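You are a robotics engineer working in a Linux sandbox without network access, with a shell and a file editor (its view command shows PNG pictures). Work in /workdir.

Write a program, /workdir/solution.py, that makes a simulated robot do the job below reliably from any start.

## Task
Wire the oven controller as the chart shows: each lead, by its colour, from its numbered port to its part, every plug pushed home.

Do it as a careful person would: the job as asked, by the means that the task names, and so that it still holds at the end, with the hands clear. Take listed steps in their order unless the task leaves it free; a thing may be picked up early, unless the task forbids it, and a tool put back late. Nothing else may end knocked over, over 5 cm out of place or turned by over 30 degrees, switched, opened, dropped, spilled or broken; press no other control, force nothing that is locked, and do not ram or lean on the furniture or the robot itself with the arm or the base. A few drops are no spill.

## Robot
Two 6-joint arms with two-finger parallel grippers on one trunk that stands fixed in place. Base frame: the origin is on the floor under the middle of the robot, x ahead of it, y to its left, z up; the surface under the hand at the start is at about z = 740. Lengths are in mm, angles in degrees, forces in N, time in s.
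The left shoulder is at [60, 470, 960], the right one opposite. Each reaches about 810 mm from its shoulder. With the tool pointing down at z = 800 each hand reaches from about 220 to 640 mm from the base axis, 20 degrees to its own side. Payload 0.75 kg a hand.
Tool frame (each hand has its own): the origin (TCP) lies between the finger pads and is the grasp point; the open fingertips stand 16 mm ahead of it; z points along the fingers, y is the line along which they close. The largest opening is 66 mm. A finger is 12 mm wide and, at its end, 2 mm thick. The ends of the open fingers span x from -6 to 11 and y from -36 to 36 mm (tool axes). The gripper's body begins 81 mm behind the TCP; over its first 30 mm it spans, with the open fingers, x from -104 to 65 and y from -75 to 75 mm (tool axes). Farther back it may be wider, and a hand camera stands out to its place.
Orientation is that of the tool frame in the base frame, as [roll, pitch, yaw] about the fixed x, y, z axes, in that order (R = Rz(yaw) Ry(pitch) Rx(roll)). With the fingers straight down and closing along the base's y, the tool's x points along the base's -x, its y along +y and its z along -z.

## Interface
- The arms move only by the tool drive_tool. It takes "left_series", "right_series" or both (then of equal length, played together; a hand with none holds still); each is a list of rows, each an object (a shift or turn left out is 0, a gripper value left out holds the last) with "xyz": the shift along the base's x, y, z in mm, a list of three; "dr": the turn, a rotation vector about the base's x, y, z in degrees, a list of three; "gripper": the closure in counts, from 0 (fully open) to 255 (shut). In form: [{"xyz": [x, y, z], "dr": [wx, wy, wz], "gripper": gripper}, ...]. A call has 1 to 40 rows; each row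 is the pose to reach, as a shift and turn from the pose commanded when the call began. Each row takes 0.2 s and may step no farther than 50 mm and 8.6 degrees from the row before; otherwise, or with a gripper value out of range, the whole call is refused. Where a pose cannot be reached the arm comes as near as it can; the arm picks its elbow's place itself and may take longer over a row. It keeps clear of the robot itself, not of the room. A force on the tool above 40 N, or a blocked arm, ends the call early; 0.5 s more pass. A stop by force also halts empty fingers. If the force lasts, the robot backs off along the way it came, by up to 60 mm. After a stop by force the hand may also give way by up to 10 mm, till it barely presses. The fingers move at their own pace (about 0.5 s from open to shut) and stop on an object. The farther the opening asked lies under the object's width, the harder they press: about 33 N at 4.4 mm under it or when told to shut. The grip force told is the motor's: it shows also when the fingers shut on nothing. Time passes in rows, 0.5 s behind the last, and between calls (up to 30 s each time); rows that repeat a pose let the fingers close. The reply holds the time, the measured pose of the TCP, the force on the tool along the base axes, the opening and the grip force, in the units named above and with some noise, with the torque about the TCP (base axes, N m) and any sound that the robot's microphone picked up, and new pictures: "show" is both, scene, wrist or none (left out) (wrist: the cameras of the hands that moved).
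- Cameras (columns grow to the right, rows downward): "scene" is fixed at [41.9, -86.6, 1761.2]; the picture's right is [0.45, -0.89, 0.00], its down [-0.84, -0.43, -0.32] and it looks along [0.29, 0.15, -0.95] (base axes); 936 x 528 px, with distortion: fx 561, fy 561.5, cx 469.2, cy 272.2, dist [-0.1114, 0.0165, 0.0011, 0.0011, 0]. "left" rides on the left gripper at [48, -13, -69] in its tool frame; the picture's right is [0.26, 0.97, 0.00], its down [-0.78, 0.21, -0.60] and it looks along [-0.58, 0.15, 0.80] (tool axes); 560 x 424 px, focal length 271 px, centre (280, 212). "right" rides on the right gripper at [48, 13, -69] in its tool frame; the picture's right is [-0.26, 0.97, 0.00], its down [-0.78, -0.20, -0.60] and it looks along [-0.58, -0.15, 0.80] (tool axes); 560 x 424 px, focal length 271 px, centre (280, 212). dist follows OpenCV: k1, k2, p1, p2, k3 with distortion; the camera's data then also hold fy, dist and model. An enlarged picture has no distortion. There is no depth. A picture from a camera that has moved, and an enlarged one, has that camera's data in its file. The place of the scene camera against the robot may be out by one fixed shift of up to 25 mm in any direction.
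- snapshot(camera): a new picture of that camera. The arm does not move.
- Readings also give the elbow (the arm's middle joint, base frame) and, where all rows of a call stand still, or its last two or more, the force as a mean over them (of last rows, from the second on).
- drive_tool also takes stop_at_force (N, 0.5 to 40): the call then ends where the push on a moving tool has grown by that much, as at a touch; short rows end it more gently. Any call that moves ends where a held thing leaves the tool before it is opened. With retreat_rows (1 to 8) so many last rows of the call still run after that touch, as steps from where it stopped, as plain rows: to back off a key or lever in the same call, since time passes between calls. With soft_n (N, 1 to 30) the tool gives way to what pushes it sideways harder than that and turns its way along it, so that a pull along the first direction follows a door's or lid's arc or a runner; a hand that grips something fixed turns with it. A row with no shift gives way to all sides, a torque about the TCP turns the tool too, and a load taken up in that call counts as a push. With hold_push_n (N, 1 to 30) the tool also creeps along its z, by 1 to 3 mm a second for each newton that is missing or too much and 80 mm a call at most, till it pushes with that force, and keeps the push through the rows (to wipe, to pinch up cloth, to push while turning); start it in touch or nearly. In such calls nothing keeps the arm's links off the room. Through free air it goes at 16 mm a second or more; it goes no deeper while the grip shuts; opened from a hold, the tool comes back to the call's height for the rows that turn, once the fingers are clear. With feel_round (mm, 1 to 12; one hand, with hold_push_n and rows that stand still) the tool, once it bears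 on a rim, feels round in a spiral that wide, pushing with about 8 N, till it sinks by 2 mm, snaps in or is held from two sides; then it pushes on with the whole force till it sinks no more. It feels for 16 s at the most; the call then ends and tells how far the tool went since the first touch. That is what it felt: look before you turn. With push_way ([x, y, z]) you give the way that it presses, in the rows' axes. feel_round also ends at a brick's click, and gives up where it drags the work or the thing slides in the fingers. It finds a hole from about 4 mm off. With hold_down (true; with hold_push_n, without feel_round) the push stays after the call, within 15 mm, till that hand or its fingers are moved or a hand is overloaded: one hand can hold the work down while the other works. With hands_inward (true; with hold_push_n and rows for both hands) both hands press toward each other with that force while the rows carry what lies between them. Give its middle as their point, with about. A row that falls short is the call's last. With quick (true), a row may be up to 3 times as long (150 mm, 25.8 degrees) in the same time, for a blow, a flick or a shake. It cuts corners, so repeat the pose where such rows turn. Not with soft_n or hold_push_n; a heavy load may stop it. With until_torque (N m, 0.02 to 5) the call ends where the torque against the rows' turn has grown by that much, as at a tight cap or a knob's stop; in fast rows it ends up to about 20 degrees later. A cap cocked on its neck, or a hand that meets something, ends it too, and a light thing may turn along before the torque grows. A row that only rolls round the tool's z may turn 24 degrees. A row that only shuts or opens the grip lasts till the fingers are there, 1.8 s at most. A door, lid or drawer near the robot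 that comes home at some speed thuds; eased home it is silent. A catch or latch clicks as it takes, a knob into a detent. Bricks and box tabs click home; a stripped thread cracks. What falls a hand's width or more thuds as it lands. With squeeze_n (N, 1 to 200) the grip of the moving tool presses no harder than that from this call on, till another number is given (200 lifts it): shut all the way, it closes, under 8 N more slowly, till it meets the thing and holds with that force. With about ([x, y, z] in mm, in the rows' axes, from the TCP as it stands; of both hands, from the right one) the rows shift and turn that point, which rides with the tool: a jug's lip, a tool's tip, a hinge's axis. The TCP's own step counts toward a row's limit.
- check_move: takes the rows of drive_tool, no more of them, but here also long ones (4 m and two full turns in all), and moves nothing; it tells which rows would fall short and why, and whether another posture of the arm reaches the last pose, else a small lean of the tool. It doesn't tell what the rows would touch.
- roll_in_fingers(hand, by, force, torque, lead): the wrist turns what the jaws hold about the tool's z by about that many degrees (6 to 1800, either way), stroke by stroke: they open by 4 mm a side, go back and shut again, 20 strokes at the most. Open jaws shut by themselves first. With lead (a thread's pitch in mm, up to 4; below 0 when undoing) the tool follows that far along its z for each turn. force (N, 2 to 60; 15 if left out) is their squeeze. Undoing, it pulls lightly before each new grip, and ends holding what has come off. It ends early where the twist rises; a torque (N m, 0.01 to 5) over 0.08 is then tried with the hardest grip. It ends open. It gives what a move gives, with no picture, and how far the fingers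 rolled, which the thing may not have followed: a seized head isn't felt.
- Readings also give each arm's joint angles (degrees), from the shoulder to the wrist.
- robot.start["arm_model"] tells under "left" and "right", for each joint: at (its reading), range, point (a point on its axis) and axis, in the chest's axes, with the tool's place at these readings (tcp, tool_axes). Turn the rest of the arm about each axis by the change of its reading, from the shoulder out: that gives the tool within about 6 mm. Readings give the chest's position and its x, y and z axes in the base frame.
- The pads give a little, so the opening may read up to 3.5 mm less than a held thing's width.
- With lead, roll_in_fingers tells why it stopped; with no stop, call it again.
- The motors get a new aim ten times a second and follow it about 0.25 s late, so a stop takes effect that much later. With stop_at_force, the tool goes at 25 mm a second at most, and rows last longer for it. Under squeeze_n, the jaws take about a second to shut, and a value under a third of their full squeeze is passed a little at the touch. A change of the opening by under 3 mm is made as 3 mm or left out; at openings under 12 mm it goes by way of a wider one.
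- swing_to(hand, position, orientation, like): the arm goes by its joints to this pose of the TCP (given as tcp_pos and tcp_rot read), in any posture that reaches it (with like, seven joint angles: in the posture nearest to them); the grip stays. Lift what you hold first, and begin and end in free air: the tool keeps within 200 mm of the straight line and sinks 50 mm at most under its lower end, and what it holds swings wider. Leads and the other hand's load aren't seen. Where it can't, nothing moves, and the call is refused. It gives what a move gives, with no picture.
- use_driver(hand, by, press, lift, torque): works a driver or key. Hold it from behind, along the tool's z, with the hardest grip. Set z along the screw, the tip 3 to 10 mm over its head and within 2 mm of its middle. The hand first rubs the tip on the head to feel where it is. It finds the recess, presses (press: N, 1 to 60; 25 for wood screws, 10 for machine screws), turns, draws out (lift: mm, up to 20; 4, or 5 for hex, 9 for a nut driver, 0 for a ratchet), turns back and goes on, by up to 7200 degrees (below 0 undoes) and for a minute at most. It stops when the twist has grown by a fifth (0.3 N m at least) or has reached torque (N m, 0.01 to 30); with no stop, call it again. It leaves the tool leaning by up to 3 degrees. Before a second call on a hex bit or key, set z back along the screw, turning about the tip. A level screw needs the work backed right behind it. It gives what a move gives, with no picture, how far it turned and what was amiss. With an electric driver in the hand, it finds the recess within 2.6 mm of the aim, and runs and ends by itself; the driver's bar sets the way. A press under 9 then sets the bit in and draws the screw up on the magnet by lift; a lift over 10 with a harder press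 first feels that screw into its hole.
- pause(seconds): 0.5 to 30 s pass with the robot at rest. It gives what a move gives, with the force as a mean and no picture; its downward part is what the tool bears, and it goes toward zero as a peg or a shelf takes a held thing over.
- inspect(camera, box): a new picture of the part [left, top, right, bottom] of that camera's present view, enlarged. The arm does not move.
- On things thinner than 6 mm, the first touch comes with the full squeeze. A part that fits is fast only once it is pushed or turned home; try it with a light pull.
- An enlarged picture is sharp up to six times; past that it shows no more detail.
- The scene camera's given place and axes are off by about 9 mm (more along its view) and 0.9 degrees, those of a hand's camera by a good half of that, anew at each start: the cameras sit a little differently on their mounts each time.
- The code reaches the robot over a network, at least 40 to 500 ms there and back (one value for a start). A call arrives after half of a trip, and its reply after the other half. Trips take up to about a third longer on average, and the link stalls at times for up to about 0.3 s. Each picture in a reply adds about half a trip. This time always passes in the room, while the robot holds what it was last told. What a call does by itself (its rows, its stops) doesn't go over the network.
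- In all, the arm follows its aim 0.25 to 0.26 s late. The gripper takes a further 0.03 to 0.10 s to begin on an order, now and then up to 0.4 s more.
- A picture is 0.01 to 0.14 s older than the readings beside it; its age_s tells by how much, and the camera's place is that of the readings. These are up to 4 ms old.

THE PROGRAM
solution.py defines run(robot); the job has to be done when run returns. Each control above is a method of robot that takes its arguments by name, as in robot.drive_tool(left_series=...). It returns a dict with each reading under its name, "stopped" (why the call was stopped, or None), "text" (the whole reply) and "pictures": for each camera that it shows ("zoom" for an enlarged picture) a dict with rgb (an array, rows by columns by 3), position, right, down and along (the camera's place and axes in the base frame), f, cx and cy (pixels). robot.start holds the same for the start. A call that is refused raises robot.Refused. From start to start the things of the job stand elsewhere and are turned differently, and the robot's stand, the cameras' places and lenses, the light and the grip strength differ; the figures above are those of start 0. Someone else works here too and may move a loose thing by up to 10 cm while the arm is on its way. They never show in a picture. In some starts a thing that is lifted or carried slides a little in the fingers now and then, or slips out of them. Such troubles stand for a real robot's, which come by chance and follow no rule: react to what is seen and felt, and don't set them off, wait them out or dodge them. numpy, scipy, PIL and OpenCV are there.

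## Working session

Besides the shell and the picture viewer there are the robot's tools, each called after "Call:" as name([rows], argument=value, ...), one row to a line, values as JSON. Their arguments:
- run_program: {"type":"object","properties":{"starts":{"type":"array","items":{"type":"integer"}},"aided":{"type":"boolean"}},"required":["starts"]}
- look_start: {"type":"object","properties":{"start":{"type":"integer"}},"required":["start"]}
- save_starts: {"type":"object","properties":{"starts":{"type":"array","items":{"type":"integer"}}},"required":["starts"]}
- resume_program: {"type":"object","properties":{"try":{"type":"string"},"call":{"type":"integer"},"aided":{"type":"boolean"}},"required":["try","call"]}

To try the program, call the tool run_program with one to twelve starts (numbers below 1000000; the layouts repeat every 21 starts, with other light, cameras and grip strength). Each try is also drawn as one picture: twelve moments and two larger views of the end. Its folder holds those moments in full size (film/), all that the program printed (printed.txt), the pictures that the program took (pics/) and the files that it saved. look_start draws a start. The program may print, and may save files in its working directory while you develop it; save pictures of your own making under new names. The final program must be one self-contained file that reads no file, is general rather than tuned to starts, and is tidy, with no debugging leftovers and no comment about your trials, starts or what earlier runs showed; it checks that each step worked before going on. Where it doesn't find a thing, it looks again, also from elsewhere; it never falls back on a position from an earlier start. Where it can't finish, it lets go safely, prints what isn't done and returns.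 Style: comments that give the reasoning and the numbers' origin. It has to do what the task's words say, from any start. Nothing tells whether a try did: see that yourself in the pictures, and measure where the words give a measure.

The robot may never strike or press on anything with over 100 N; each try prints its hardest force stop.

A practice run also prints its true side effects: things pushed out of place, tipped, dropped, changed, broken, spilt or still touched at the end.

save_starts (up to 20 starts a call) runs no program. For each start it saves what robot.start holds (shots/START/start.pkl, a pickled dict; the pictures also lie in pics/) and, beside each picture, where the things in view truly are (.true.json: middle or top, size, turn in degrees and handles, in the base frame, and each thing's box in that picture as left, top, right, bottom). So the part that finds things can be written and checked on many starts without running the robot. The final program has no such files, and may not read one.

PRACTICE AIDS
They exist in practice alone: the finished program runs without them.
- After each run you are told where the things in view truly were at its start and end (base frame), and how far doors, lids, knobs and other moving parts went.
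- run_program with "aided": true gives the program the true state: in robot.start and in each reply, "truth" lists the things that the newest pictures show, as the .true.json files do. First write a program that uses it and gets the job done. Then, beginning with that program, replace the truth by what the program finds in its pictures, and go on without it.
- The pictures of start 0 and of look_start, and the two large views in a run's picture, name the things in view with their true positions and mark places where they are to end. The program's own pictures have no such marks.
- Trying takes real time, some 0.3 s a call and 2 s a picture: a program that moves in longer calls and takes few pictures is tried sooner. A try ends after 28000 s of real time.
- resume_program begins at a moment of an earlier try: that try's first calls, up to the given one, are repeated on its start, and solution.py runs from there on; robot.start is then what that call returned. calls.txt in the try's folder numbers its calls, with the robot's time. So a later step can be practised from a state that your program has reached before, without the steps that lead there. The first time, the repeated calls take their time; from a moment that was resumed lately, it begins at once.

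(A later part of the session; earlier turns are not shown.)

```bash
cd /workdir && cat src/f_hand.py src/d_arms.py
```

```text
class Trouble(Exception):
    """A step has not worked out; the plan is made anew from what is then seen."""


class HeldBack(Trouble):
    """A hand has not got where it was sent: something is in its way, or a cord is caught."""


class Arm:
    """One arm with its hand and camera. Poses are in the board's frame and true,
    that is, with the calibration's offsets taken in."""

    STIFFNESS = np.array([2.7, 4.0, 6.0, 1.1, 1.8, 1.3])  # N m a degree: the readings' torque over the joints' lag
    TRAVEL_Z = 120.0  # here the rail and the housing pass over the tallest knob

    def __init__(self, robot, side):
        self.robot, self.side, self.calibration = robot, side, None
        chest = frame(np.transpose(robot.start["chest axes"]), robot.start["chest position"])
        self.kinematics = Kinematics(robot.start["arm_model"][side], chest)
        self.play = Play()
        self.read(robot.start)
        self.aim = self.resting_aim()  # the pose last commanded, from which the rows count
        self.nominal = self.mount = inv(self.told) @ View(robot.start["pictures"][side]).told

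    def read(self, reply):
        axes = Rotation.from_euler("xyz", reply[self.side + "_tcp_rot"], degrees=True).as_matrix()
        self.told = frame(axes, reply[self.side + "_tcp_pos"])
        self.joints = self.kinematics.inverse(self.told, np.array(reply[self.side + "_joint angles"])[TURNING])
        self.opening = reply[self.side + "_opening"]
        self.force = np.array(reply[self.side + "_contact_force"])

    def resting_aim(self):
        """The command that holds a hand at rest here, with each joint in the middle of its play."""
        slopes = self.kinematics.forward(self.joints)[1]
        return self.kinematics.forward(self.joints + self.play.lead(0, slopes))[0]

    def board(self):
        return self.calibration.board(self.side)

    def tool(self):
        true = self.joints + self.calibration.offsets(self.side, self.joints)
        return inv(self.board()) @ self.kinematics.forward(true)[0]

    def camera(self):
        return self.tool() @ self.mount

    def joints_for(self, goal, near):
        true = self.kinematics.inverse(self.board() @ goal, near)
        return true - self.calibration.offsets(self.side, near)

    def strain(self, goal):
        return self.kinematics.strain(self.board() @ goal)

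    def ways(self, start, end):
        """The way each joint turns from one pose to the other."""
        joints = self.joints_for(start, self.joints)
        return Play.ways(self.joints_for(end, joints) - joints)

    def reading(self, start, end, push):
        """The force that the motors will tell on this way: the push and their own friction."""
        slopes = self.kinematics.forward(self.joints_for(start, self.joints))[1]
        levers = np.vstack([slopes[:3], np.degrees(slopes[3:]) / 1000])
        friction = np.linalg.solve(levers.T, self.ways(start, end) * Play.HALF * self.STIFFNESS)
        return np.linalg.norm(friction[3:] + push * X)

    def holds(self):
        """The pads give, so a barrel of 14 mm reads as about 12.5."""
        return 10.5 < self.opening < 14

    def picture(self):
        picture = self.robot.snapshot(camera=self.side)["pictures"][self.side]
        view = View(picture)
        mask_fingers(view, self.mount, self.opening)
        record(self, view, picture)
        return view

    def enlarged(self, box):
        picture = self.robot.inspect(camera=self.side, box=[int(side) for side in box])["pictures"]["zoom"]
        record(self, View(picture), picture)
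        return View(picture)

    def wake(self, attempt):
        """Finds the fingers and the board in a first picture; tells whether it could.
        Against a dark background the fingers show only in part, so a better view is tried first."""
        view = View(self.robot.snapshot(camera=self.side)["pictures"][self.side])
        mount, share = find_mount(view, self.nominal, self.opening, attempt)
        if share < 0.88 - 0.05 * attempt:
            return False
        self.mount = mount
        mask_fingers(view, mount, self.opening)
        return self.locate(view, ())

    def find_held(self, colour, expected):
        """The held plug's pose in the tool's frame, from an enlarged picture of the fingertips."""
        held = find_barrel(self.enlarged((180, 100, 392, 260)), self.mount, colour, expected, (4, 2.5, 8),
                           lambda points: clear_of_fingers(points, self.mount[:3, 3], self.opening), 0.42)
        if held is None:
            raise Trouble(f"the {colour} plug does not sit well in the fingers")
        return held

    def locate(self, view, wired):
        """Improves the calibration with what the picture shows of the board. Tells whether it could."""
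        camera, slopes, prior = self.calibration.predict(self)
        empty = [name for name in SOCKETS if name not in wired]
        start, least = np.zeros(6), 20
        if np.sqrt(np.trace(prior[:3, :3])) > 1.0:  # degrees; too vague to go for the nearest edges
            root, score = np.linalg.cholesky(prior), board_score(view, camera)
            best, _ = search(lambda z: score(z @ root.T) - 0.5 * (z ** 2).sum(1), np.ones(6),
                             [(1, 2000), (0.4, 800), (0.2, 400), (0.1, 300), (0.05, 300)])
            start, least = root @ best, 100
        # A true match finds 85 % of the outline or more. One that has locked
        # on to neighbouring edges finds less, and is then tried from other starts.
        fits = []
        for scatter in np.random.default_rng(0).normal(size=(8, 6)) * [0.2, 0.2, 0.2, 4, 3, 3]:
            fits.append(Fit([view], lambda eye: board_outline(eye, empty), lambda x: nudge(camera, x), prior,
                            (12, 8, 5, 3, 2, 2) if fits else (7, 5, 3, 2, 2), start + scatter * bool(fits)))
            if fits[-1].share > 0.85:
                break
        fit = max(fits, key=lambda fit: fit.found)
        good = fit.found >= least and fit.share > 0.7
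        log('locate', self.side, fit.x, fit.found, fit.share, good, len(fits))
        if good:
            self.calibration.update(slopes, prior, fit)
        return good

    def send(self, aims, opening=None):
        """Drives through commanded poses. Gives the reply; its "stopped" tells of an early end."""
        steps = []
        for before, aim in zip([self.aim] + aims, aims):
            change = gap(aim, before)
            count = int(max(np.linalg.norm(change[3:]) / 48, np.linalg.norm(change[:3]) / 8.3)) + 1
            steps += [nudge(before, change * k / count) for k in range(1, count + 1)]
        grip = {} if opening is None else {"gripper": int(round(255 * (1 - opening / WIDEST)))}
        for first in range(0, len(steps), 40):
            changes = [gap(step, self.aim) for step in steps[first:first + 40]]
            rows = [{"xyz": change[3:].tolist(), "dr": change[:3].tolist(), **grip} for change in changes]
            try:
                reply = self.robot.drive_tool(**{self.side + "_series": rows})
            except self.robot.Refused as refusal:
                raise Trouble(f"a move was refused: {refusal}") from refusal
            self.read(reply)
            self.aim = nudge(self.aim, changes[-1])
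            log('send', self.side, len(rows), self.tool()[:3, 3], 'q', self.joints.round(), 'lag', self.kinematics.inverse(self.aim, self.joints) - self.joints, 'F', self.force, self.opening, reply['stopped'] or '', *[l for l in reply['text'].split('\n') if 'heard' in l])
            if reply["stopped"] or "out of reach" in reply["text"] or apart(self.aim, self.told) > 70:
                self.aim = self.resting_aim()  # the robot has given up the pose that was asked
                self.play.doubt()
                break
        return reply

    def go(self, *goals, pace=35.0, ways=None, push=None, opening=None, within=25.0):
        """Straight lines through the goals, pace mm a row, each joint commanded
        ahead by its play in the way it turns (or in the given ways). With push, a
        force along x in N, the hand is in touch with something: each joint then also gets
        the command that its share of that load bends out of it, so the hand stays in line."""
        here, joints, aims = self.tool(), self.joints, []
        first = joints
        for goal in goals:
            change = gap(goal, here)
            count = int(max(np.linalg.norm(change[3:]) / pace, np.linalg.norm(change[:3]) / 6)) + 1
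            for k in range(1, count + 1):
                before, joints = joints, self.joints_for(nudge(here, change * k / count), joints)
                turning = Play.ways((joints - before) * count) if ways is None else ways
                slopes = self.kinematics.forward(joints)[1]
                lead = self.play.lead(turning, slopes)
                if push is not None:
                    lead += np.degrees(slopes[3:].T) / 1000 @ self.board()[:3, 0] * push / self.STIFFNESS
                aims.append(self.kinematics.forward(joints + lead)[0])
            here = goal
        reply = self.send(aims + aims[-1:], opening)
        log('   miss', gap(self.tool(), here))
        if push is None:
            held_back = apart(here, self.tool()) > within
            if held_back:
                self.play.doubt()  # it may be the play that is wrong, and not the hand that is caught
            if apart(self.aim, aims[-1]) < 0.01:
                moved = (self.joints - first) * turning > 0.03
                lags = self.kinematics.inverse(self.aim, self.joints) - self.joints - self.play.sag(slopes)
                self.play.learn(turning if ways is None else turning * moved, lags, np.linalg.norm(joints - first))
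            if held_back or reply["stopped"]:
                raise HeldBack(f"the {self.side} hand was held back")
        return reply

    def creep(self, *goals):
        """A call for each 20 mm, so that a cord drawing taut is felt before it is tugged."""
        for goal in goals:
            start = self.tool()
            change = gap(goal, start)
            count = int(np.linalg.norm(change[3:]) / 20) + 1
            for k in range(1, count + 1):
                self.go(nudge(start, change * k / count), within=10)

    def facing(self, place):
        """The level way from the shoulder to place, and its heading."""
        way = unit((place - carry(inv(self.board()), self.kinematics.shoulder)) * [1, 1, 0])
        return way, np.degrees(np.arctan2(way[1], way[0]))

    def travel(self, goal, opening=None, wary=False):
        """Up, across and down to goal. A long turn goes by way of facing outward,
        as the other way round would wind the wrist up."""
        start, end = (shifted(T, max(self.TRAVEL_Z - T[2, 3], 0) * Z) for T in (self.tool(), goal))
        first, last = (wrapped(heading_of(T @ FINGERS_DOWN) - self.facing(T[:3, 3])[1]) for T in (start, end))
        between = spaced([*start[:3, 3], first], [*end[:3, 3], last], int(abs(last - first) / 100))
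        way = [start, *(hand_pose(place, self.facing(place)[1] + turned) for *place, turned in between), end]
        way = [T for T in way if min(np.abs(gap(T, other)).max() for other in (self.tool(), goal)) > 10]
        if wary:
            self.creep(*way, goal)
        else:
            self.go(*way, goal, pace=45, opening=opening)

    def outlook(self, place, height):
        """A pose from which place shows in the half of the picture that the fingers
        leave free: between straight under the camera and 35 degrees ahead."""
        way, heading = self.facing(place)
        poses = []
        for back, lean in ((0.2, 0), (0.4, 0), (0.6, 8), (0.8, 15), (1.1, 25)):
            x, y, _ = place - back * height * way
            poses.append(hand_pose((min(x, -45), y, height), heading, lean))
        return poses[np.argmin(self.strain(np.array(poses)) + 0.3 * np.arange(len(poses)))]

    def open_to(self, opening):
        self.send([self.aim], opening)
# ---------------------------------------------------------------- the arms

TURNING = [0, 1, 3, 4, 5, 6]  # the third of the seven joint readings is fixed


class Kinematics:
    """The arm as robot.start describes it, in the base frame."""

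    def __init__(self, model, chest):
        self.rest = np.array(model["at"])[TURNING]
        self.points = carry(chest, model["point"])[TURNING]
        self.axes = unit(np.array(model["axis"])[TURNING]) @ chest[:3, :3].T
        self.tool = chest @ frame(np.transpose(model["tool_axes"]), model["tcp"])
        self.shoulder = self.points[1]
        chain = [self.shoulder, self.points[2], self.points[4], self.tool[:3, 3]]
        self.upper, self.fore, self.hand = np.linalg.norm(np.diff(chain, axis=0), axis=1)

    def forward(self, joints):
        """The tool's pose, and its change for a degree of each joint."""
        T, axes, points = np.eye(4), [], []
        for axis, point, R in zip(self.axes, self.points, turn(self.axes * (joints - self.rest)[:, None])):
            axes.append(T[:3, :3] @ axis)
            points.append(carry(T, point))
            link = pose(point - R @ point)
            link[:3, :3] = R
            T = T @ link
        T = T @ self.tool
        return T, np.vstack([np.transpose(axes), np.radians(np.cross(axes, T[:3, 3] - points)).T])

    def inverse(self, goal, joints):
        """The joint angles for goal, in the posture of the given ones."""
        for _ in range(40):
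            T, slopes = self.forward(joints)
            step = np.linalg.solve(slopes.T @ slopes + 1e-3 * np.eye(6), slopes.T @ gap(goal, T))
            joints = joints + step / max(1, np.abs(step).max() / 15)
            if np.abs(step).max() < 1e-3:
                break
        return joints

    def strain(self, T):
        """For one pose or many: 0 where it is easy, about 1 near the limits,
        infinite past them. A stretched arm reads much friction as force, and a
        straight wrist has to spin for every small move."""
        closing, fingers = T[..., :3, 1], T[..., :3, 2]
        wrist = T[..., :3, 3] - self.hand * fingers - self.shoulder
        reach = np.linalg.norm(wrist, axis=-1)
        slack, out = self.upper + self.fore - reach, unit(wrist * [1, 1, 0])
        cosine = (reach ** 2 + self.fore ** 2 - self.upper ** 2) / (2 * reach * self.fore)
        rise = (np.arcsin(wrist[..., 2] / reach) - np.arccos(np.clip(cosine, -1, 1)))[..., None]
        forearm, under = np.cos(rise) * out + np.sin(rise) * Z, np.sin(rise) * out - np.cos(rise) * Z
        bend = np.degrees(np.arccos(np.clip((forearm * fingers).sum(-1), -1, 1)))
        # The hand must not lean past the forearm, nor roll by over 162 of its 175 degrees.
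        roll = (unit(np.cross(forearm, fingers)) * closing).sum(-1)
        wound = ((under * fingers).sum(-1) < -0.03) | (roll < np.cos(np.radians(162)))
        # Low down, the robot keeps the hand's body off its own stand (limits from check_move).
        stand = np.where(T[..., 2, 3] < 850, T[..., 0, 3] - 85 * fingers[..., 0] - 245, np.inf)
        strain = sum((np.maximum(0, easy - margin) / scale) ** 2
                     for margin, easy, scale in ((slack, 110, 75), (bend, 24, 12), (stand, 18, 14)))
        return np.where((slack < 22) | (reach < 170) | (bend < 14) | (stand < 3) | wound, np.inf, strain)


class Calibration:
    """A Kalman filter for where the board stands and what the readings are off by.
    For each arm it holds six steady offsets of the joints, six small ones that hold only
    near the posture of the last picture (sag and play), and a small error of the arm's seat."""

    STEADY = np.array([1.5, 1.5, 1.5, 3.0, 3.0, 3.0])  # degrees; the hand is off by 2 to 6
    LOCAL = np.array([0.05, 0.07, 0.1, 0.1, 0.1, 0.1])  # this and the next are fitted to some 400 pictures
    SEAT = np.array([0.25, 0.25, 0.25, 3.0, 3.0, 3.0])

    def __init__(self, place, heading):
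        self.state = np.r_[heading, place, np.zeros(36)]
        # The scene camera places the board to about 25 mm; the table's height is given.
        spread = np.r_[2.0, 25, 25, 3, np.tile(np.r_[self.STEADY, self.LOCAL, self.SEAT], 2)]
        self.covariance = np.diag(spread ** 2)
        self.posture = {}

    @staticmethod
    def slots(side):
        first = 4 if side == "left" else 22
        return [slice(start, start + 6) for start in range(first, first + 18, 6)]

    def board(self, side):
        """The board's pose in the base frame, as this arm has it."""
        return nudge(pose(self.state[1:4], self.state[0]), self.state[self.slots(side)[2]])

    def memory(self, side, joints):
        return np.exp(-np.linalg.norm(joints - self.posture.get(side, joints)) / 50)

    def offsets(self, side, joints):
        steady, local, _ = self.slots(side)
        return self.state[steady] + self.memory(side, joints) * self.state[local]

    def predict(self, arm):
        """The camera's pose on the board, its slopes to the state, and its covariance."""
        steady, local, seat = self.slots(arm.side)
        kept = max(self.memory(arm.side, arm.joints) - 0.01, 0)
        self.posture[arm.side] = arm.joints
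        self.state[local] *= kept
        self.covariance[local] *= kept
        self.covariance[:, local] *= kept
        self.covariance[local, local] += np.diag((1 - kept ** 2) * self.LOCAL ** 2)
        camera = arm.camera()
        slopes = np.zeros((6, len(self.state)))
        for k in np.r_[:4, steady, seat]:
            self.state[k] += 0.01
            slopes[:, k] = gap(arm.camera(), camera) / 0.01
            self.state[k] -= 0.01
        slopes[:, local] = slopes[:, steady]
        return camera, slopes, slopes @ self.covariance @ slopes.T + np.diag(np.repeat([0.03, 0.2], 3) ** 2)

    def update(self, slopes, prior, fit):
        gain = self.covariance @ slopes.T @ np.linalg.inv(prior)
        self.state += gain @ fit.x
        self.covariance -= gain @ (prior - fit.covariance) @ gain.T


class Play:
    """How far each joint trails its command. Friction holds a joint until the
    command is half a band ahead of the band's middle, which gravity shifts. Both
    are learnt from every free move, by a Kalman filter for each joint."""

    HALF = np.array([0.17, 1.2, 0.45, 0.17, 0.19, 0.2])  # degrees, from moves to and fro
    SAG = np.array([0, 0.31, 0, 0, 0, 0])  # the shoulder's, in degrees for each mm that a degree lifts the elbow
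    SCATTER = np.array([0.10, 0.13, 0.15, 0.3, 0.2, 0.35])  # what this model leaves unexplained

    def __init__(self):
        self.state = np.c_[np.zeros(6), self.HALF]
        self.covariance = np.array([np.diag([1.0, 0.2 * half]) ** 2 for half in self.HALF])

    @staticmethod
    def ways(step):
        """Each joint's direction; one that is as good as there rests inside its band."""
        return np.clip(step / 0.06, -1, 1)

    def sag(self, slopes):
        return self.SAG * (slopes[5, 1] - slopes[5, 2])

    def lead(self, ways, slopes):
        return self.sag(slopes) + self.state[:, 0] + ways * self.state[:, 1]

    def doubt(self):
        self.covariance[:, 0, 0] += 0.5 ** 2

    def learn(self, ways, lags, travel):
        self.covariance[:, 0, 0] += 0.04 ** 2 + (0.015 * travel) ** 2
        self.covariance[:, 1, 1] += (0.002 * travel * self.HALF) ** 2
        for j in np.flatnonzero(np.abs(ways) > 0.5):
            slopes = np.array([1, ways[j]])
            spread = self.covariance[j] @ slopes
            gain = spread / (slopes @ spread + self.SCATTER[j] ** 2)
            bound = 3 * np.sqrt(slopes @ spread + self.SCATTER[j] ** 2)  # more is a tug, not friction
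            self.state[j] += gain * np.clip(lags[j] - slopes @ self.state[j], -bound, bound)
            self.covariance[j] -= np.outer(gain, spread)
```

```bash
cd /workdir && cat src/a_geometry.py src/debug.py; cat build.sh dev/tail.py dev/moves.sh dev/show.sh; dev/moves.sh 016_start25
```

```text
from collections import Counter, namedtuple
from contextlib import suppress
from itertools import permutations, product

import cv2
import numpy as np
from scipy.spatial.transform import Rotation

# ---------------------------------------------------------------- poses
# A pose is a 4 x 4 matrix. A small change of pose is six numbers: a rotation
# vector in degrees and a shift in mm.


def unit(v):
    v = np.asarray(v, float)
    return v / (np.linalg.norm(v, axis=-1, keepdims=True) + 1e-12)


def turn(rotvec):
    return Rotation.from_rotvec(np.array(rotvec, float), degrees=True).as_matrix()


def pose(position=(0, 0, 0), heading=0.0, pitch=0.0, roll=0.0):
    """Pose whose x axis has this heading and points up by pitch."""
    T = np.eye(4)
    T[:3, :3] = Rotation.from_euler("xyz", [roll, -pitch, heading], degrees=True).as_matrix()
    T[:3, 3] = position
    return T


def frame(axes, position):
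    """Pose from axes (columns) that may be a little out of square."""
    u, _, vt = np.linalg.svd(np.array(axes, float))
    T = pose(position)
    T[:3, :3] = u @ vt
    return T


def inv(T):
    return np.linalg.inv(T)


def carry(T, points):
    return np.asarray(points, float) @ T[:3, :3].T + T[:3, 3]


def nudge(T, change):
    """T turned about its own origin and shifted, in its parent's axes."""
    moved = T.copy()
    moved[:3, :3] = turn(change[:3]) @ T[:3, :3]
    moved[:3, 3] += change[3:]
    return moved


def shifted(T, shift):
    return pose(shift) @ T


def gap(goal, T):
    """The change that nudges T onto goal."""
    rotvec = Rotation.from_matrix(goal[:3, :3] @ T[:3, :3].T).as_rotvec(degrees=True)
    return np.r_[rotvec, goal[:3, 3] - T[:3, 3]]


def apart(A, B):
    return np.linalg.norm(A[:3, 3] - B[:3, 3])


def heading_of(T):
    return np.degrees(np.arctan2(T[..., 1, 0], T[..., 0, 0]))


def flat(T):
    """x, y and heading, for one pose or many."""
    return np.stack([T[..., 0, 3], T[..., 1, 3], heading_of(T)], -1)


def pitch_of(T):
    return np.degrees(np.arcsin(np.clip(T[2, 0], -1, 1)))


def wrapped(angle):
    return (angle + 180) % 360 - 180


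def spaced(a, b, count):
    """Points evenly spread between a and b, without the ends."""
    return np.linspace(np.array(a, float), np.array(b, float), count + 2)[1:-1]


import pickle, time, os
np.set_printoptions(suppress=True, precision=2, linewidth=250)
LOGFILE = ['log.txt']
NOW = dict(call=0, t=0.0, truth=None)
def log(*a):
    a = [round(float(x), 2) if isinstance(x, (float, np.floating)) else x for x in a]
    if LOGFILE[0]:
        with open(LOGFILE[0], 'a') as f: print(f"[{NOW['call']} {NOW['t']:.0f}s]", *a, file=f)
    else: print(*a)
def dump(name, thing):
    if LOGFILE[0] == 'log.txt':
        with open(name, 'ab') as f: pickle.dump(thing, f)
def record(arm, view, picture):
    view.number = NOW['call']
    dump('views.pkl', dict(n=view.number, side=arm.side, mount=arm.mount, opening=arm.opening, tool=arm.tool(), board=arm.board(), joints=arm.joints))
    log('picture', arm.side, round(view.f))
def packed(reply, fn):
    out = dict(reply)
    out['pictures'] = {k: dict(p, rgb=fn(p['rgb'])) for k, p in (reply.get('pictures') or {}).items()}
    return out
def read_tape(name):
    import glob
    out = []
    for part in sorted(glob.glob(name.replace('tape.pkl', 'tape*.pkl'))):
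        with open(part, 'rb') as f:
            while True:
                try: out.append(pickle.load(f))
                except EOFError: break
    return out
class TapeEnd(BaseException): pass
class Tape:
    """Records the robot's replies; with a tape, plays its first calls back before going live."""
    def __init__(self, robot, tape=None, upto=None):
        self.robot, self.played = robot, read_tape(tape)[:None if upto is None else upto + 1] if tape else []
        self.Refused = robot.Refused if robot else RuntimeError
        NOW['call'] = -1
        self.start = self.call('start', {})
    def call(self, name, kw):
        NOW['call'] += 1
        if NOW['call'] < len(self.played):
            was, _, reply = self.played[NOW['call']]
            if was != name: raise TapeEnd(f'call {NOW["call"]}: {name} but tape has {was}')
            reply = packed(reply, lambda b: cv2.imdecode(b, 1))
        elif self.robot is None: raise TapeEnd('end')
        else: reply = self.robot.start if name == 'start' else getattr(self.robot, name)(**kw)
        dump(f"tape{NOW['call'] // 200:02d}.pkl", (name, kw, packed(reply, lambda a: cv2.imencode('.png', a)[1])))
        NOW['t'] = reply.get('time_s', NOW['t']); NOW['truth'] = reply.get('truth') or NOW['truth']
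        return reply
    def __getattr__(self, name):
        return lambda **kw: self.call(name, kw)
#!/bin/bash
# dev build: parts + debug + a tail (default dev/tail.py records a tape)
cd /workdir; cat src/a_*.py src/debug.py src/[b-z]_*.py ${@:-dev/tail.py} > solution.py; python3 -c "import ast;ast.parse(open('solution.py').read())"


plain_run = run
def run(robot):
    plain_run(Tape(robot))
#!/bin/bash
grep -E "MOVE|TROUBLE|at grasp|cords" /workdir/runs/$1/log.txt | sed -E 's/  +/ /g; s/\[ /[/g' | awk '/MOVE/{m=$0; next} /cords/{c=$4; next} /at grasp/{print m, "| near",c, "open",$NF; next} {print}' | cut -c1-140
#!/bin/bash
# show.sh run from to regex
awk -v a=$2 -v b=$3 '{c=substr($1,2)+0} c>=a&&c<=b' /workdir/runs/$1/log.txt | grep -E "${4:-.}" | sed -E 's/  +/ /g; s/\[ /[/g' | cut -c1-${W:-200}
[20 32s] MOVE green [-49.35 -392.02 1.67] right (15, 0) [-112. -612. 0.] 7.13 (-1, 549) | near False open 12.5
[36 59s] MOVE green [-55.81 -346.5 46.67] right (15, 0) [-112. -564. -25.] 5.9 (-1, 549) | near True open 12.5
[70 110s] MOVE yellow [-83.65 -264.9 8.33] right (0, 180) [-112. -468. 25.] 6.08 (-1, 445) | near False open 12.5
[86 155s] MOVE yellow [-143.22 -469.29 -153.31] right (0, 0) [-112. -492. 25.] 11.1 (-1, 445) | near True open 12.5
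[120 214s] MOVE yellow [-90.75 -241.28 63.26] right (0, 0) [-212. -444. -25.] 6.32 (-1, 445) | near True open 12.5
[158 271s] MOVE white [-79.79 91.02 -18.78] left (8, 0) [-112. 180. -25.] 6.11 (1, 130) | near False open 12.5
[173 296s] MOVE white [-95.37 44.42 -32.83] left (15, 0) [-112. 132. -25.] 3.31 (1, 130) | near False open 12.5
[188 321s] MOVE blue [-104.36 -69.82 27.26] left (25, 0) port 1 7.23 None | near False open 12.5
[226 382s] MOVE blue [-75.38 -104.06 -37.55] right (25, 0) GAS 2.65 None | near False open 12.3
[267 448s] MOVE white [-111.56 132.04 -10.23] left (25, 0) [-212. -132. -25.] 12.09 None | near False open 12.3
[285 479s] MOVE white [-110.95 167.78 44.46] left (30, 0) [-112. -84. -25.] 8.7 None | near False open 12.3
[301 513s] MOVE white [-209.78 -131.88 -60.57] right (20, 0) ALARME 5.57 None | near False open 12.5
[338 572s] MOVE white [-111.38 -100.82 60.22] right (20, 0) port 5 2.94 None | near False open 12.8
[378 635s] MOVE red [-69.53 229. -33.59] left (15, 0) [-212. -36. 0.] 12.19 None | near False open 12.5
[397 672s] MOVE red [-217.06 -28.33 -63.98] right (15, 180) [-212. -108. -25.] 10.05 None | near False open 12.5
[413 703s] MOVE red [-85.72 212.15 51.83] left (30, 0) port 3 6.5 None | near True open 12.5
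[470 790s] MOVE red [-210.12 -114.8 -60.2 ] right (20, 0) FAISCA 2.58 None | near False open 12.5
[510 854s] MOVE yellow [-195.44 -438.86 -12.65] right (0, 0) [-212. -12. -25.] 15.49 None | near False open 12.5
[570 957s] TROUBLE neither hand can get at the yellow plugs
[570 957s] TROUBLE neither hand can get at the yellow plugs
[570 957s] TROUBLE neither hand can get at the yellow plugs
[570 957s] TROUBLE neither hand can get at the yellow plugs
[572 962s] MOVE green [-114.15 -564.94 -24.98] right (0, 0) [-212. -276. 0.] 21.24 None | near False open 12.5
[590 994s] MOVE green [-132.63 -579.51 -49.55] right (0, 0) [-192. -348. 25.] 19.66 None | near False open 12.5
[605 1019s] MOVE green [-207.81 -290.59 39.45] right (0, 0) [-192. 84. 0.] 16.73 None | near True open 12.5
[652 1088s] MOVE green [-215.88 -272.19 -77.22] right (15, 0) [-112. 12. -25.] 10.41 None | near False open 12.5
[668 1122s] MOVE green [-196.42 85.53 15.62] left (25, 0) FONTE 5.57 None | near False open 12.5
[706 1179s] MOVE green [-112.1 16.97 -55.65] left (25, 0) port 2 2.95 None | near True open 12.3
[797 1325s] TROUBLE neither hand can get at the yellow plugs
[797 1325s] TROUBLE neither hand can get at the yellow plugs
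[797 1325s] TROUBLE neither hand can get at the yellow plugs
[797 1325s] TROUBLE neither hand can get at the yellow plugs
[797 1325s] TROUBLE neither hand can get at the yellow plugs
[797 1325s] TROUBLE neither hand can get at the yellow plugs
[797 1325s] TROUBLE neither hand can get at the yellow plugs
[797 1325s] TROUBLE neither hand can get at the yellow plugs
[797 1325s] TROUBLE neither hand can get at the yellow plugs
```

```bash
cd /workdir && cat dev/leads.py dev/t20.py; ls runs | tail -22; df -h . | tail -1
```

```text
# true plug places over time: leads.py run from to [colours]
import sys; sys.path.insert(0,'.'); from lib0 import *
T=stream(f'runs/{sys.argv[1]}/tape.pkl'); a,b=map(int,sys.argv[2:4]); cols=sys.argv[4] if len(sys.argv)>4 else 'rwbyg'; last={}
for n in range(a,b):
    tr=T[n][2].get('truth') or []
    for c in cols:
        P=sorted([(*map(int,t['centre']),int(t['yaw'])+90) for t in tr if t['name'][0]==c and 'plug' in t['name']],key=lambda p:p[1])
        if P and (c not in last or any(min(np.abs(np.array(p[:3])-q[:3]).max() for q in last[c])>12 for p in P)): print(n,c,*P); last[c]=np.array(P)
# offline planner check on the truth of the saved starts
import pickle,time,sys
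exec(open('solution.py').read()); LOGFILE[0]=None
L=[]; log=lambda *a:L.append(a)
class R:
    def __init__(s,n): s.start=pickle.load(open(f'shots/{n}/start.pkl','rb'))
    def snapshot(s,camera): return s.start
D=pickle.load(open('tmp/startviews.pkl','rb'))
rng=np.random.default_rng(1)
for n in map(int,sys.argv[1:]):
    job=Job(R(n))
    try: cal=pickle.load(open(f'tmp/cal{n}.pkl','rb')); c=Calibration((0,0,0),0); c.state=cal
    except Exception: job.find_bearings(); c=job.arms[0].calibration; pickle.dump(c.state,open(f'tmp/cal{n}.pkl','wb'))
    for a in job.arms: a.calibration=c
    t=time.time()
    job.table.plugs=[Plug(c,P) for c,P in [d for d in D if d['n']==n][0]['plugs']]
    chart = {"blue": ("port 1", "GAS"), "green": ("port 2", "FONTE"), "red": ("port 3", "FAISCA"), "yellow": ("port 4", "SONDA"), "white": ("port 5", "ALARME")}
    pl=Planner(job.arms,job.table,chart,job.wired)
    if len(job.table.plugs)<10: continue
    print(n,'board',c.state[1:3].round(),end=': ')
    last=None
    for k in range(45):
        op=[c for c in chart if pl.free_sockets(c)]
        if not op: break
        col,bay=pl.next_lead(op)
        if col!=last: print('|',end=' ')
        last=col
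        try: m=pl.next_move(col,bay)
        except Trouble as e: print(e); break
        print(f"{'*' if bay else ''}{m.plug.colour[0]}{m.plug.pose[1,3]:.0f}{m.arm.side[0].upper()}{m.grip[0]}{'r' if m.grip[1] else ''}>"+(m.socket.replace('port ','') if m.socket else '(%.0f,%.0f,%.0f)'%tuple(flat(m.spot))),end=' ')
        job.table.forget(m.plug); other=pl.loose(col)
        if m.socket: job.wired[m.socket]=m.plug.colour; here=in_line(m.socket)
        else:
            py=other[0].pose[1,3] if other else [SOCKETS[s] for s in chart[col] if s in job.wired][0]
            here=m.spot@pose(heading=np.sign(m.spot[1,3]-py)*rng.uniform(5,55)*min(1,abs(m.spot[1,3]-py)/200)); pl.used.append((col,m.spot))
            job.table.plugs.insert(0,Plug(m.plug.colour,here))
        for o in other:
            d=apart(o.pose,here)
            if d>400: o.pose[:2,3]+=(here-o.pose)[:2,3]*(d-400)/d; print('drag%.0f'%(d-400),end=' ')
    print(k,'moves',round(time.time()-t),'s')
import resource; print('rss MB',resource.getrusage(resource.RUSAGE_SELF).ru_maxrss/1024)
014_start8
014_start9
015_start21
015_start23
015_start24
015_start26
015_start27
015_start29
015_start30
015_start31
016_start22
016_start25
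016_start28
016_start32
016_start33
016_start34
016_start35
016_start36
016_start37
016_start38
016_start39
016_start40
/dev/vda        252G  4.0G   78G   5% /
```

```bash
cd /workdir && cat src/c_models.py
```

```text
# ---------------------------------------------------------------- the board
# All work is laid out in the board's frame: the origin is on the table under
# port 3, x runs into the board, y to the left, z up. The sizes are measured
# from enlarged pictures; where the board stands is found anew on each run.

SOCKET_Z, SOCKET_RADIUS = 40.0, 3.6
PLATE_TOP, PLATE_ENDS, ROUNDING = 8.0, (-461.0, 382.0), 4.7
LABEL_Z = (63.9, 82.2)
DISPLAY = (20.8, 94.3, 79.3, 103.1)
KNOBS = {"SONDA": 160.0, "GAS": 115.0, "FAISCA": 148.0, "ALARME": 135.0}  # tops of what stands on the boxes
# name: middle y, width, depth, top, label width, colour (the table being grey 115)
BOXES = {
    "FONTE": (310.0, 99.6, 80.5, 89.4, 58.3, (40, 42, 46)),
    "SONDA": (185.0, 69.8, 80.5, 89.4, 58.3, (45, 80, 130)),
    "controller": (0.0, 210.0, 90.3, 109.4, 0, (150, 150, 150)),
    "GAS": (-195.0, 74.9, 80.5, 89.4, 58.3, (140, 115, 25)),
    "FAISCA": (-300.0, 69.8, 80.5, 89.4, 58.3, (120, 35, 35)),
    "ALARME": (-395.0, 69.8, 80.5, 89.4, 58.3, (85, 92, 105)),
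}
PARTS = [name for name in BOXES if name != "controller"]
SOCKETS = {f"port {n}": 40.0 * (3 - n) for n in range(1, 6)}
SOCKETS.update({name: BOXES[name][0] for name in PARTS})
CORNERS = np.array([[[0, y - w / 2, PLATE_TOP], [depth, y + w / 2, top]]
                    for y, w, depth, top, _, _ in BOXES.values()])
LIGHTER, DARKER, LESS_BROWN = (1, 1, 1), (-1, -1, -1), (0, 0.4, 1)
X, Y, Z = np.eye(3)


def clear_of_boxes(points, eye):
    """Which points no box hides from eye."""
    way = (eye - points)[:, None] + 1e-9
    near = (CORNERS[:, 0] + 1.5 - points[:, None]) / way
    far = (CORNERS[:, 1] - 1.5 - points[:, None]) / way
    enters, leaves = np.minimum(near, far).max(2), np.maximum(near, far).min(2)
    return ~((leaves > enters) & (leaves > 0)).any(1)


def board_outline(eye, empty=tuple(SOCKETS)):
    """Empty sockets, labels, the display, the plate's foot and the boxes' silhouettes."""
    outline = Outline()
    angle = np.linspace(0, 2 * np.pi, 16, endpoint=False)
    ring = np.outer(np.cos(angle), Y) + np.outer(np.sin(angle), Z)
    for name in empty:
        middle = np.array([0, SOCKETS[name], SOCKET_Z])
        outline.add(middle + SOCKET_RADIUS * ring, np.cross(X, ring), ring, LIGHTER)
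    labels = [(y - w / 2, y + w / 2, *LABEL_Z, DARKER) for y, _, _, _, w, _ in BOXES.values() if w]
    for y0, y1, z0, z1, step in labels + [(*DISPLAY, LIGHTER)]:
        for z, out in ((z0, -Z), (z1, Z)):
            outline.add(spaced([0, y0, z], [0, y1, z], 12), Y, out, step)
        for y, out in ((y0, -Y), (y1, Y)):
            outline.add(spaced([0, y, z0], [0, y, z1], 6), Z, out, step)
    foot = spaced([0.5, PLATE_ENDS[0], 0.8], [0.5, PLATE_ENDS[1], 0.8], 100)
    outline.add(foot, Y, -X - Z, LESS_BROWN)
    # A rounded edge shows where the line of sight grazes it.
    for core in CORNERS + [[ROUNDING], [-ROUNDING]]:
        for axis, along in enumerate((X, Y, Z)):
            for ends in ((0, 0), (0, 1), (1, 0), (1, 1)):
                pick = np.insert(ends, axis, 0)
                start = core[pick, range(3)]
                length = core[1, axis] - core[0, axis]
                out = (2 * pick - 1) * (1 - along)
                grazing = unit(np.cross(along, start - eye))
                grazing *= np.sign(grazing @ out)
                if (grazing * out > -1e-9).all():
                    edge = spaced(start, start + length * along, int(length / 9))
                    outline.add(edge + ROUNDING * grazing, along, grazing)
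    model = outline.arrays()
    return model[:, clear_of_boxes(model[0], eye)]


def board_patches(eye):
    """Points on the board's faces with their tones, for a first rough match."""
    points, colours = [], []

    def patch(low, high, colour, pitch=9.0):
        grid = [spaced(a, b, max(1, int((b - a) / pitch))) for a, b in zip(low, high)]
        grid = np.stack(np.meshgrid(*grid), -1).reshape(-1, 3)
        points.append(grid)
        colours.append(np.tile(colour, (len(grid), 1)))

    for (low, high), (y, _, _, top, label, colour) in zip(CORNERS, BOXES.values()):
        patch(low, [0, high[1], 53 if label else 30], colour)
        patch([0, low[1], top], high, 1.25 * np.array(colour), 14)
        if label:
            patch([0, y - label / 2, LABEL_Z[0]], [0, y + label / 2, LABEL_Z[1]], (130, 130, 130), 6)
    patch([0, DISPLAY[0], DISPLAY[2]], [0, DISPLAY[1], DISPLAY[3]], (40, 35, 35), 7)
    patch([0, PLATE_ENDS[0], 5], [0, PLATE_ENDS[1], 5], (125, 98, 70))
    patch([-22, PLATE_ENDS[0], 0], [-22, PLATE_ENDS[1], 0], (115, 115, 115))
    for (left, _), (_, right) in zip(CORNERS, CORNERS[1:]):
        patch([0, right[1], PLATE_TOP], [30, left[1], PLATE_TOP], (110, 85, 60), 7)
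    points, colours = np.vstack(points), np.vstack(colours)
    seen = clear_of_boxes(points, eye)
    return points[seen], tone(colours[seen]) - tone([115, 115, 115])


def likeness(tones, expected, width=0.25):
    """1 where tones match, falling to 0; brightness counts half, as shading changes it."""
    return np.exp(-0.5 * (((tones - expected) * [0.5, 1, 1]) ** 2).sum(-1) / width ** 2)


# ---------------------------------------------------------------- a plug
# Its frame: the origin in the middle of the coloured barrel, x along the pin.
# Barrel 14 by 28 mm, pin 30 mm, black sleeve 10 mm.

BARREL_RADIUS, BARREL_HALF = 7.0, 13.9
PIN_RADIUS, PIN_TIP = 3.1, 43.5
SLEEVE_END, SLEEVE_RADII = -24.0, (3.0, 3.85)
HOME = PIN_TIP - BARREL_HALF  # the tip's depth when the barrel meets the face
# colour: its two hue values against the table's grey (medians of some 40 plugs each)
HUES = {"red": (1.0, 0.07), "green": (-0.75, 0.55), "blue": (-0.4, -0.56), "yellow": (0.18, 1.1)}
COLOURS = [*HUES, "white"]
# colour: how red, green and blue change from the barrel to something grey
FADING = {"red": (-2, 1, 1), "green": (1, -1.6, 0.4), "blue": (1, 0.3, -1.5),
          "yellow": (-0.7, -0.6, 1.3), "white": DARKER}


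def lying(plug):
    """This pose laid flat on the table."""
    return pose(np.r_[plug[:2, 3], BARREL_RADIUS], heading_of(plug))


def in_line(socket, depth=HOME, roll=0.0):
    """A plug on a socket's axis, its tip that far past the face."""
    return pose((depth - PIN_TIP, SOCKETS[socket], SOCKET_Z), roll=roll)


def colour_maps(tones, surround):
    """For each lead colour, 0 to 1 for how well each pixel has it. Shade and gloss
    weaken a hue but do not turn it. White is grey that is a fifth or more
    brighter than the table round it."""
    hue, maps = tones[..., 1:], {}
    for colour, (a, b) in HUES.items():
        along, across = (hue @ way / (a * a + b * b) for way in ((a, b), (-b, a)))
        maps[colour] = np.clip(4 * along - 1, 0, 1) * np.clip(3 - 8 * np.abs(across) / (0.4 + np.abs(along)), 0, 1)
    grey = np.clip(3 - 15 * np.linalg.norm(hue, axis=-1), 0, 1)
    maps["white"] = grey * np.clip(8 * (tones[..., 0] - surround) - 1, 0, 1)
    return {colour: np.float32(shares) for colour, shares in maps.items()}


def plug_outline(eye, colour):
    outline = Outline()
    distance = np.hypot(eye[1], eye[2])
    toward = np.array([0, eye[1], eye[2]]) / distance
    across = np.cross(X, toward)

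    def sides(x0, x1, r0, r1, count, step):
        x, r = spaced(x0, x1, count)[:, None], spaced(r0, r1, count)[:, None]
        taper = (r1 - r0) / (x1 - x0)
        cosine = np.clip((r0 + taper * (eye[0] - x0)) / distance, -0.95, 0.95)
        for side in (-1, 1):
            out = cosine * toward + side * np.sqrt(1 - cosine ** 2) * across
            outline.add(x * X + r * out, X + taper * out, out, step)

    def rim(x, radius, facing, count, step):
        # Of an end that faces the eye the far half is silhouette, else the near half.
        angle = np.linspace(-1.15, 1.15, count) + np.pi * (facing * (eye[0] - x) > 0)
        out = np.outer(np.cos(angle), toward) + np.outer(np.sin(angle), across)
        along = np.cross(X, out)
        corner = (x - 0.8 * facing) * X + (radius - 0.8) * out  # rims are rounded by 0.8 mm
        grazing = unit(np.cross(along, corner - eye))
        grazing *= np.sign((grazing * (facing * X + out)).sum(1))[:, None]
        outline.add(corner + 0.8 * grazing, along, grazing, step)

    sides(-BARREL_HALF + 1, BARREL_HALF - 1, BARREL_RADIUS, BARREL_RADIUS, 14, FADING[colour])
    for facing in (-1, 1):
        rim(facing * BARREL_HALF, BARREL_RADIUS, facing, 13, FADING[colour])
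    sides(BARREL_HALF, PIN_TIP, PIN_RADIUS, PIN_RADIUS, 12, (0, 0, 0))  # bright metal may be lighter or darker
    rim(PIN_TIP, PIN_RADIUS, 1, 9, (0, 0, 0))
    sides(SLEEVE_END, -BARREL_HALF, *SLEEVE_RADII, 6, LIGHTER)
    if eye[0] < -BARREL_HALF:
        angle = np.linspace(-1.3, 1.3, 11)
        out = np.outer(np.cos(angle), toward) + np.outer(np.sin(angle), across)
        outline.add(-(BARREL_HALF + 0.3) * X + SLEEVE_RADII[1] * out, np.cross(X, out), out, LIGHTER)
    # Drop the points whose line of sight runs through another piece of the plug.
    model = outline.arrays()
    sight = model[0][:, None] + np.linspace(0.5, 40, 40)[:, None] * unit(eye - model[0])[:, None]
    joints = [SLEEVE_END, -BARREL_HALF, BARREL_HALF, PIN_TIP + 0.1]
    piece = np.searchsorted(joints, sight[..., 0])
    radius = np.array([2.6, 3.7, BARREL_RADIUS + 0.2, PIN_RADIUS + 0.2, 0])[piece]
    other = piece != np.searchsorted(joints, model[0][:, :1])
    return model[:, ~(other & (np.hypot(sight[..., 1], sight[..., 2]) < radius)).any(1)]


# ---------------------------------------------------------------- the chart
# A card of 420 by 304 mm that leans back by 29.5 degrees behind the board. Places on
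# it are y from its middle and z from its foot. Row n has port n's number, two plugs in
# the lead's colour, and the part's name in a frame of the part's colour.

CARD_LEAN = 29.5
ROW_Z = 241 - 40.3 * np.arange(5)
DIGIT_Y, ICON_YS, FRAME_YS = 158, (118, 110, 102, -38, -46, -54), (-65, -68, -187, -190)


def on_card(ys, zs):
    return np.array([(0, y, z) for y in ys for z in zs], float)


# ---------------------------------------------------------------- the fingers
# Each is a wedge, measured from pictures at several openings (tool frame).

WIDEST = 66.0
TIP_FRONT, TIP_BACK, TIP_Z, TIP_THICK = -1.8, 8.1, 16.0, 2.06
FRONT_EDGE = np.array([-0.355, 0.098, -1])  # from the tip up the inner face
BACK_EDGE = np.array([0.204, 0.426, -1])  # from the tip up the outer face


def finger_outline(opening):
    outline = Outline()
    for side in (-1, 1):
        mirror = np.array([1, side, 1])
        front = np.array([TIP_FRONT, opening / 2, TIP_Z]) * mirror
        back = np.array([TIP_BACK, opening / 2, TIP_Z]) * mirror
        outer = back + side * TIP_THICK * Y
        outline.add(spaced(front, front + 44 * FRONT_EDGE * mirror, 20), FRONT_EDGE * mirror, -side * Y, LIGHTER)
        outline.add(spaced(outer, outer + 32 * BACK_EDGE * mirror, 20), BACK_EDGE * mirror, side * Y + Z, LIGHTER)
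        outline.add(spaced(front, back, 10), X, -side * Y, LIGHTER)
    return outline.arrays()


def clear_of_fingers(points, eye, opening):
    """Which points between the fingers they do not hide from eye."""
    sight = points[:, None] + np.linspace(0.02, 0.6, 40)[:, None] * (eye - points)[:, None]
    x, y, up = sight[..., 0], np.abs(sight[..., 1]) - opening / 2, TIP_Z - sight[..., 2]
    return ~((up > 0) & (x > TIP_FRONT + up * FRONT_EDGE[0] - 0.5) & (x < TIP_BACK + up * BACK_EDGE[0] + 0.5)
             & (y > up * FRONT_EDGE[1] - 0.3) & (y < TIP_THICK + up * BACK_EDGE[1])).any(1)


def mask_fingers(view, mount, opening, margin=0.5):
    """Takes the fingers, grown by margin mm, and their round roots out of view.free."""
    for side in (-1, 1):
        def section(up):
            front, back = TIP_FRONT + up * FRONT_EDGE[0], TIP_BACK + up * BACK_EDGE[0]
            inner = opening / 2 + up * FRONT_EDGE[1] - margin
            outer = opening / 2 + TIP_THICK + up * BACK_EDGE[1] + margin
            return [(x, side * y, TIP_Z - up) for x in (front - margin, back + margin) for y in (inner, outer)]
        root = [(x, side * (opening / 2 + y), z) for x, z in ((29, -42), (29, -60), (10, -30), (-25, -70))
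                for y in (8, 60)]
        for solid in (section(-margin) + section(80), root):
            uv = np.clip(view.pixels(mount, solid), -5000, 5000)
            cv2.fillConvexPoly(view.free, cv2.convexHull(np.int32(np.round(uv))), 0)


FINGERS_DOWN = np.diag([-1.0, 1, -1, 1])


def hand_pose(position=(0, 0, 0), heading=0.0, lean=0.0):
    """The tool with its fingers down, their tips swung forward by lean."""
    return pose(position, heading, lean) @ FINGERS_DOWN


def grip_on_plug(lean, along=0.0, heading=0.0):
    """The tool's pose in a lying plug's frame: the middle of the fingertips' 10 mm
    on the barrel, and their lower corner 1 mm over the table."""
    past_axis = (BARREL_RADIUS - 1 - 5 * np.sin(np.radians(lean))) / np.cos(np.radians(lean))
    return hand_pose((along, 0, 0), heading, lean) @ pose((-(TIP_FRONT + TIP_BACK) / 2, 0, past_axis - TIP_Z))


def hand_points(opening):
    """Points on the parts of the hand that could touch the board, as the other hand's camera shows them."""
    def sheet(xs, ys, z):
        return [(x, y, z) for x in np.linspace(*xs, 4) for y in np.arange(ys[0], ys[1] + 1, 12.5)]
    fingers = [(x, side * (opening / 2 + y), TIP_Z - up) for up in range(0, 70, 8) for side in (-1, 1)
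               for x in (TIP_FRONT + up * FRONT_EDGE[0], TIP_BACK + up * BACK_EDGE[0])
               for y in (0, TIP_THICK + min(up, 40) * BACK_EDGE[1])]
    rail, housing = sheet((-30, 30), (-75, 75), -81), sheet((-104, -55), (-25, 25), -100)
    return np.array(fingers + rail + housing + sheet((40, 65), (-25, 25), -62))


def clearance(tool, points, wired):
    """How far these points of the hand stay from the board and the plugs in it."""
    solids = [*CORNERS, [[0, PLATE_ENDS[0], 0], [100, PLATE_ENDS[1], PLATE_TOP]]]
    solids += [[[22, SOCKETS[name] - 18, 0], [58, SOCKETS[name] + 18, top]] for name, top in KNOBS.items()]
    solids += [[[SLEEVE_END - BARREL_HALF, SOCKETS[name] - BARREL_RADIUS, SOCKET_Z - BARREL_RADIUS],
                [0, SOCKETS[name] + BARREL_RADIUS, SOCKET_Z + BARREL_RADIUS]] for name in wired]
    solids, points = np.array(solids), carry(tool, points)[:, None]
    return np.maximum(solids[:, 0] - points, points - solids[:, 1]).max(2).min()
```

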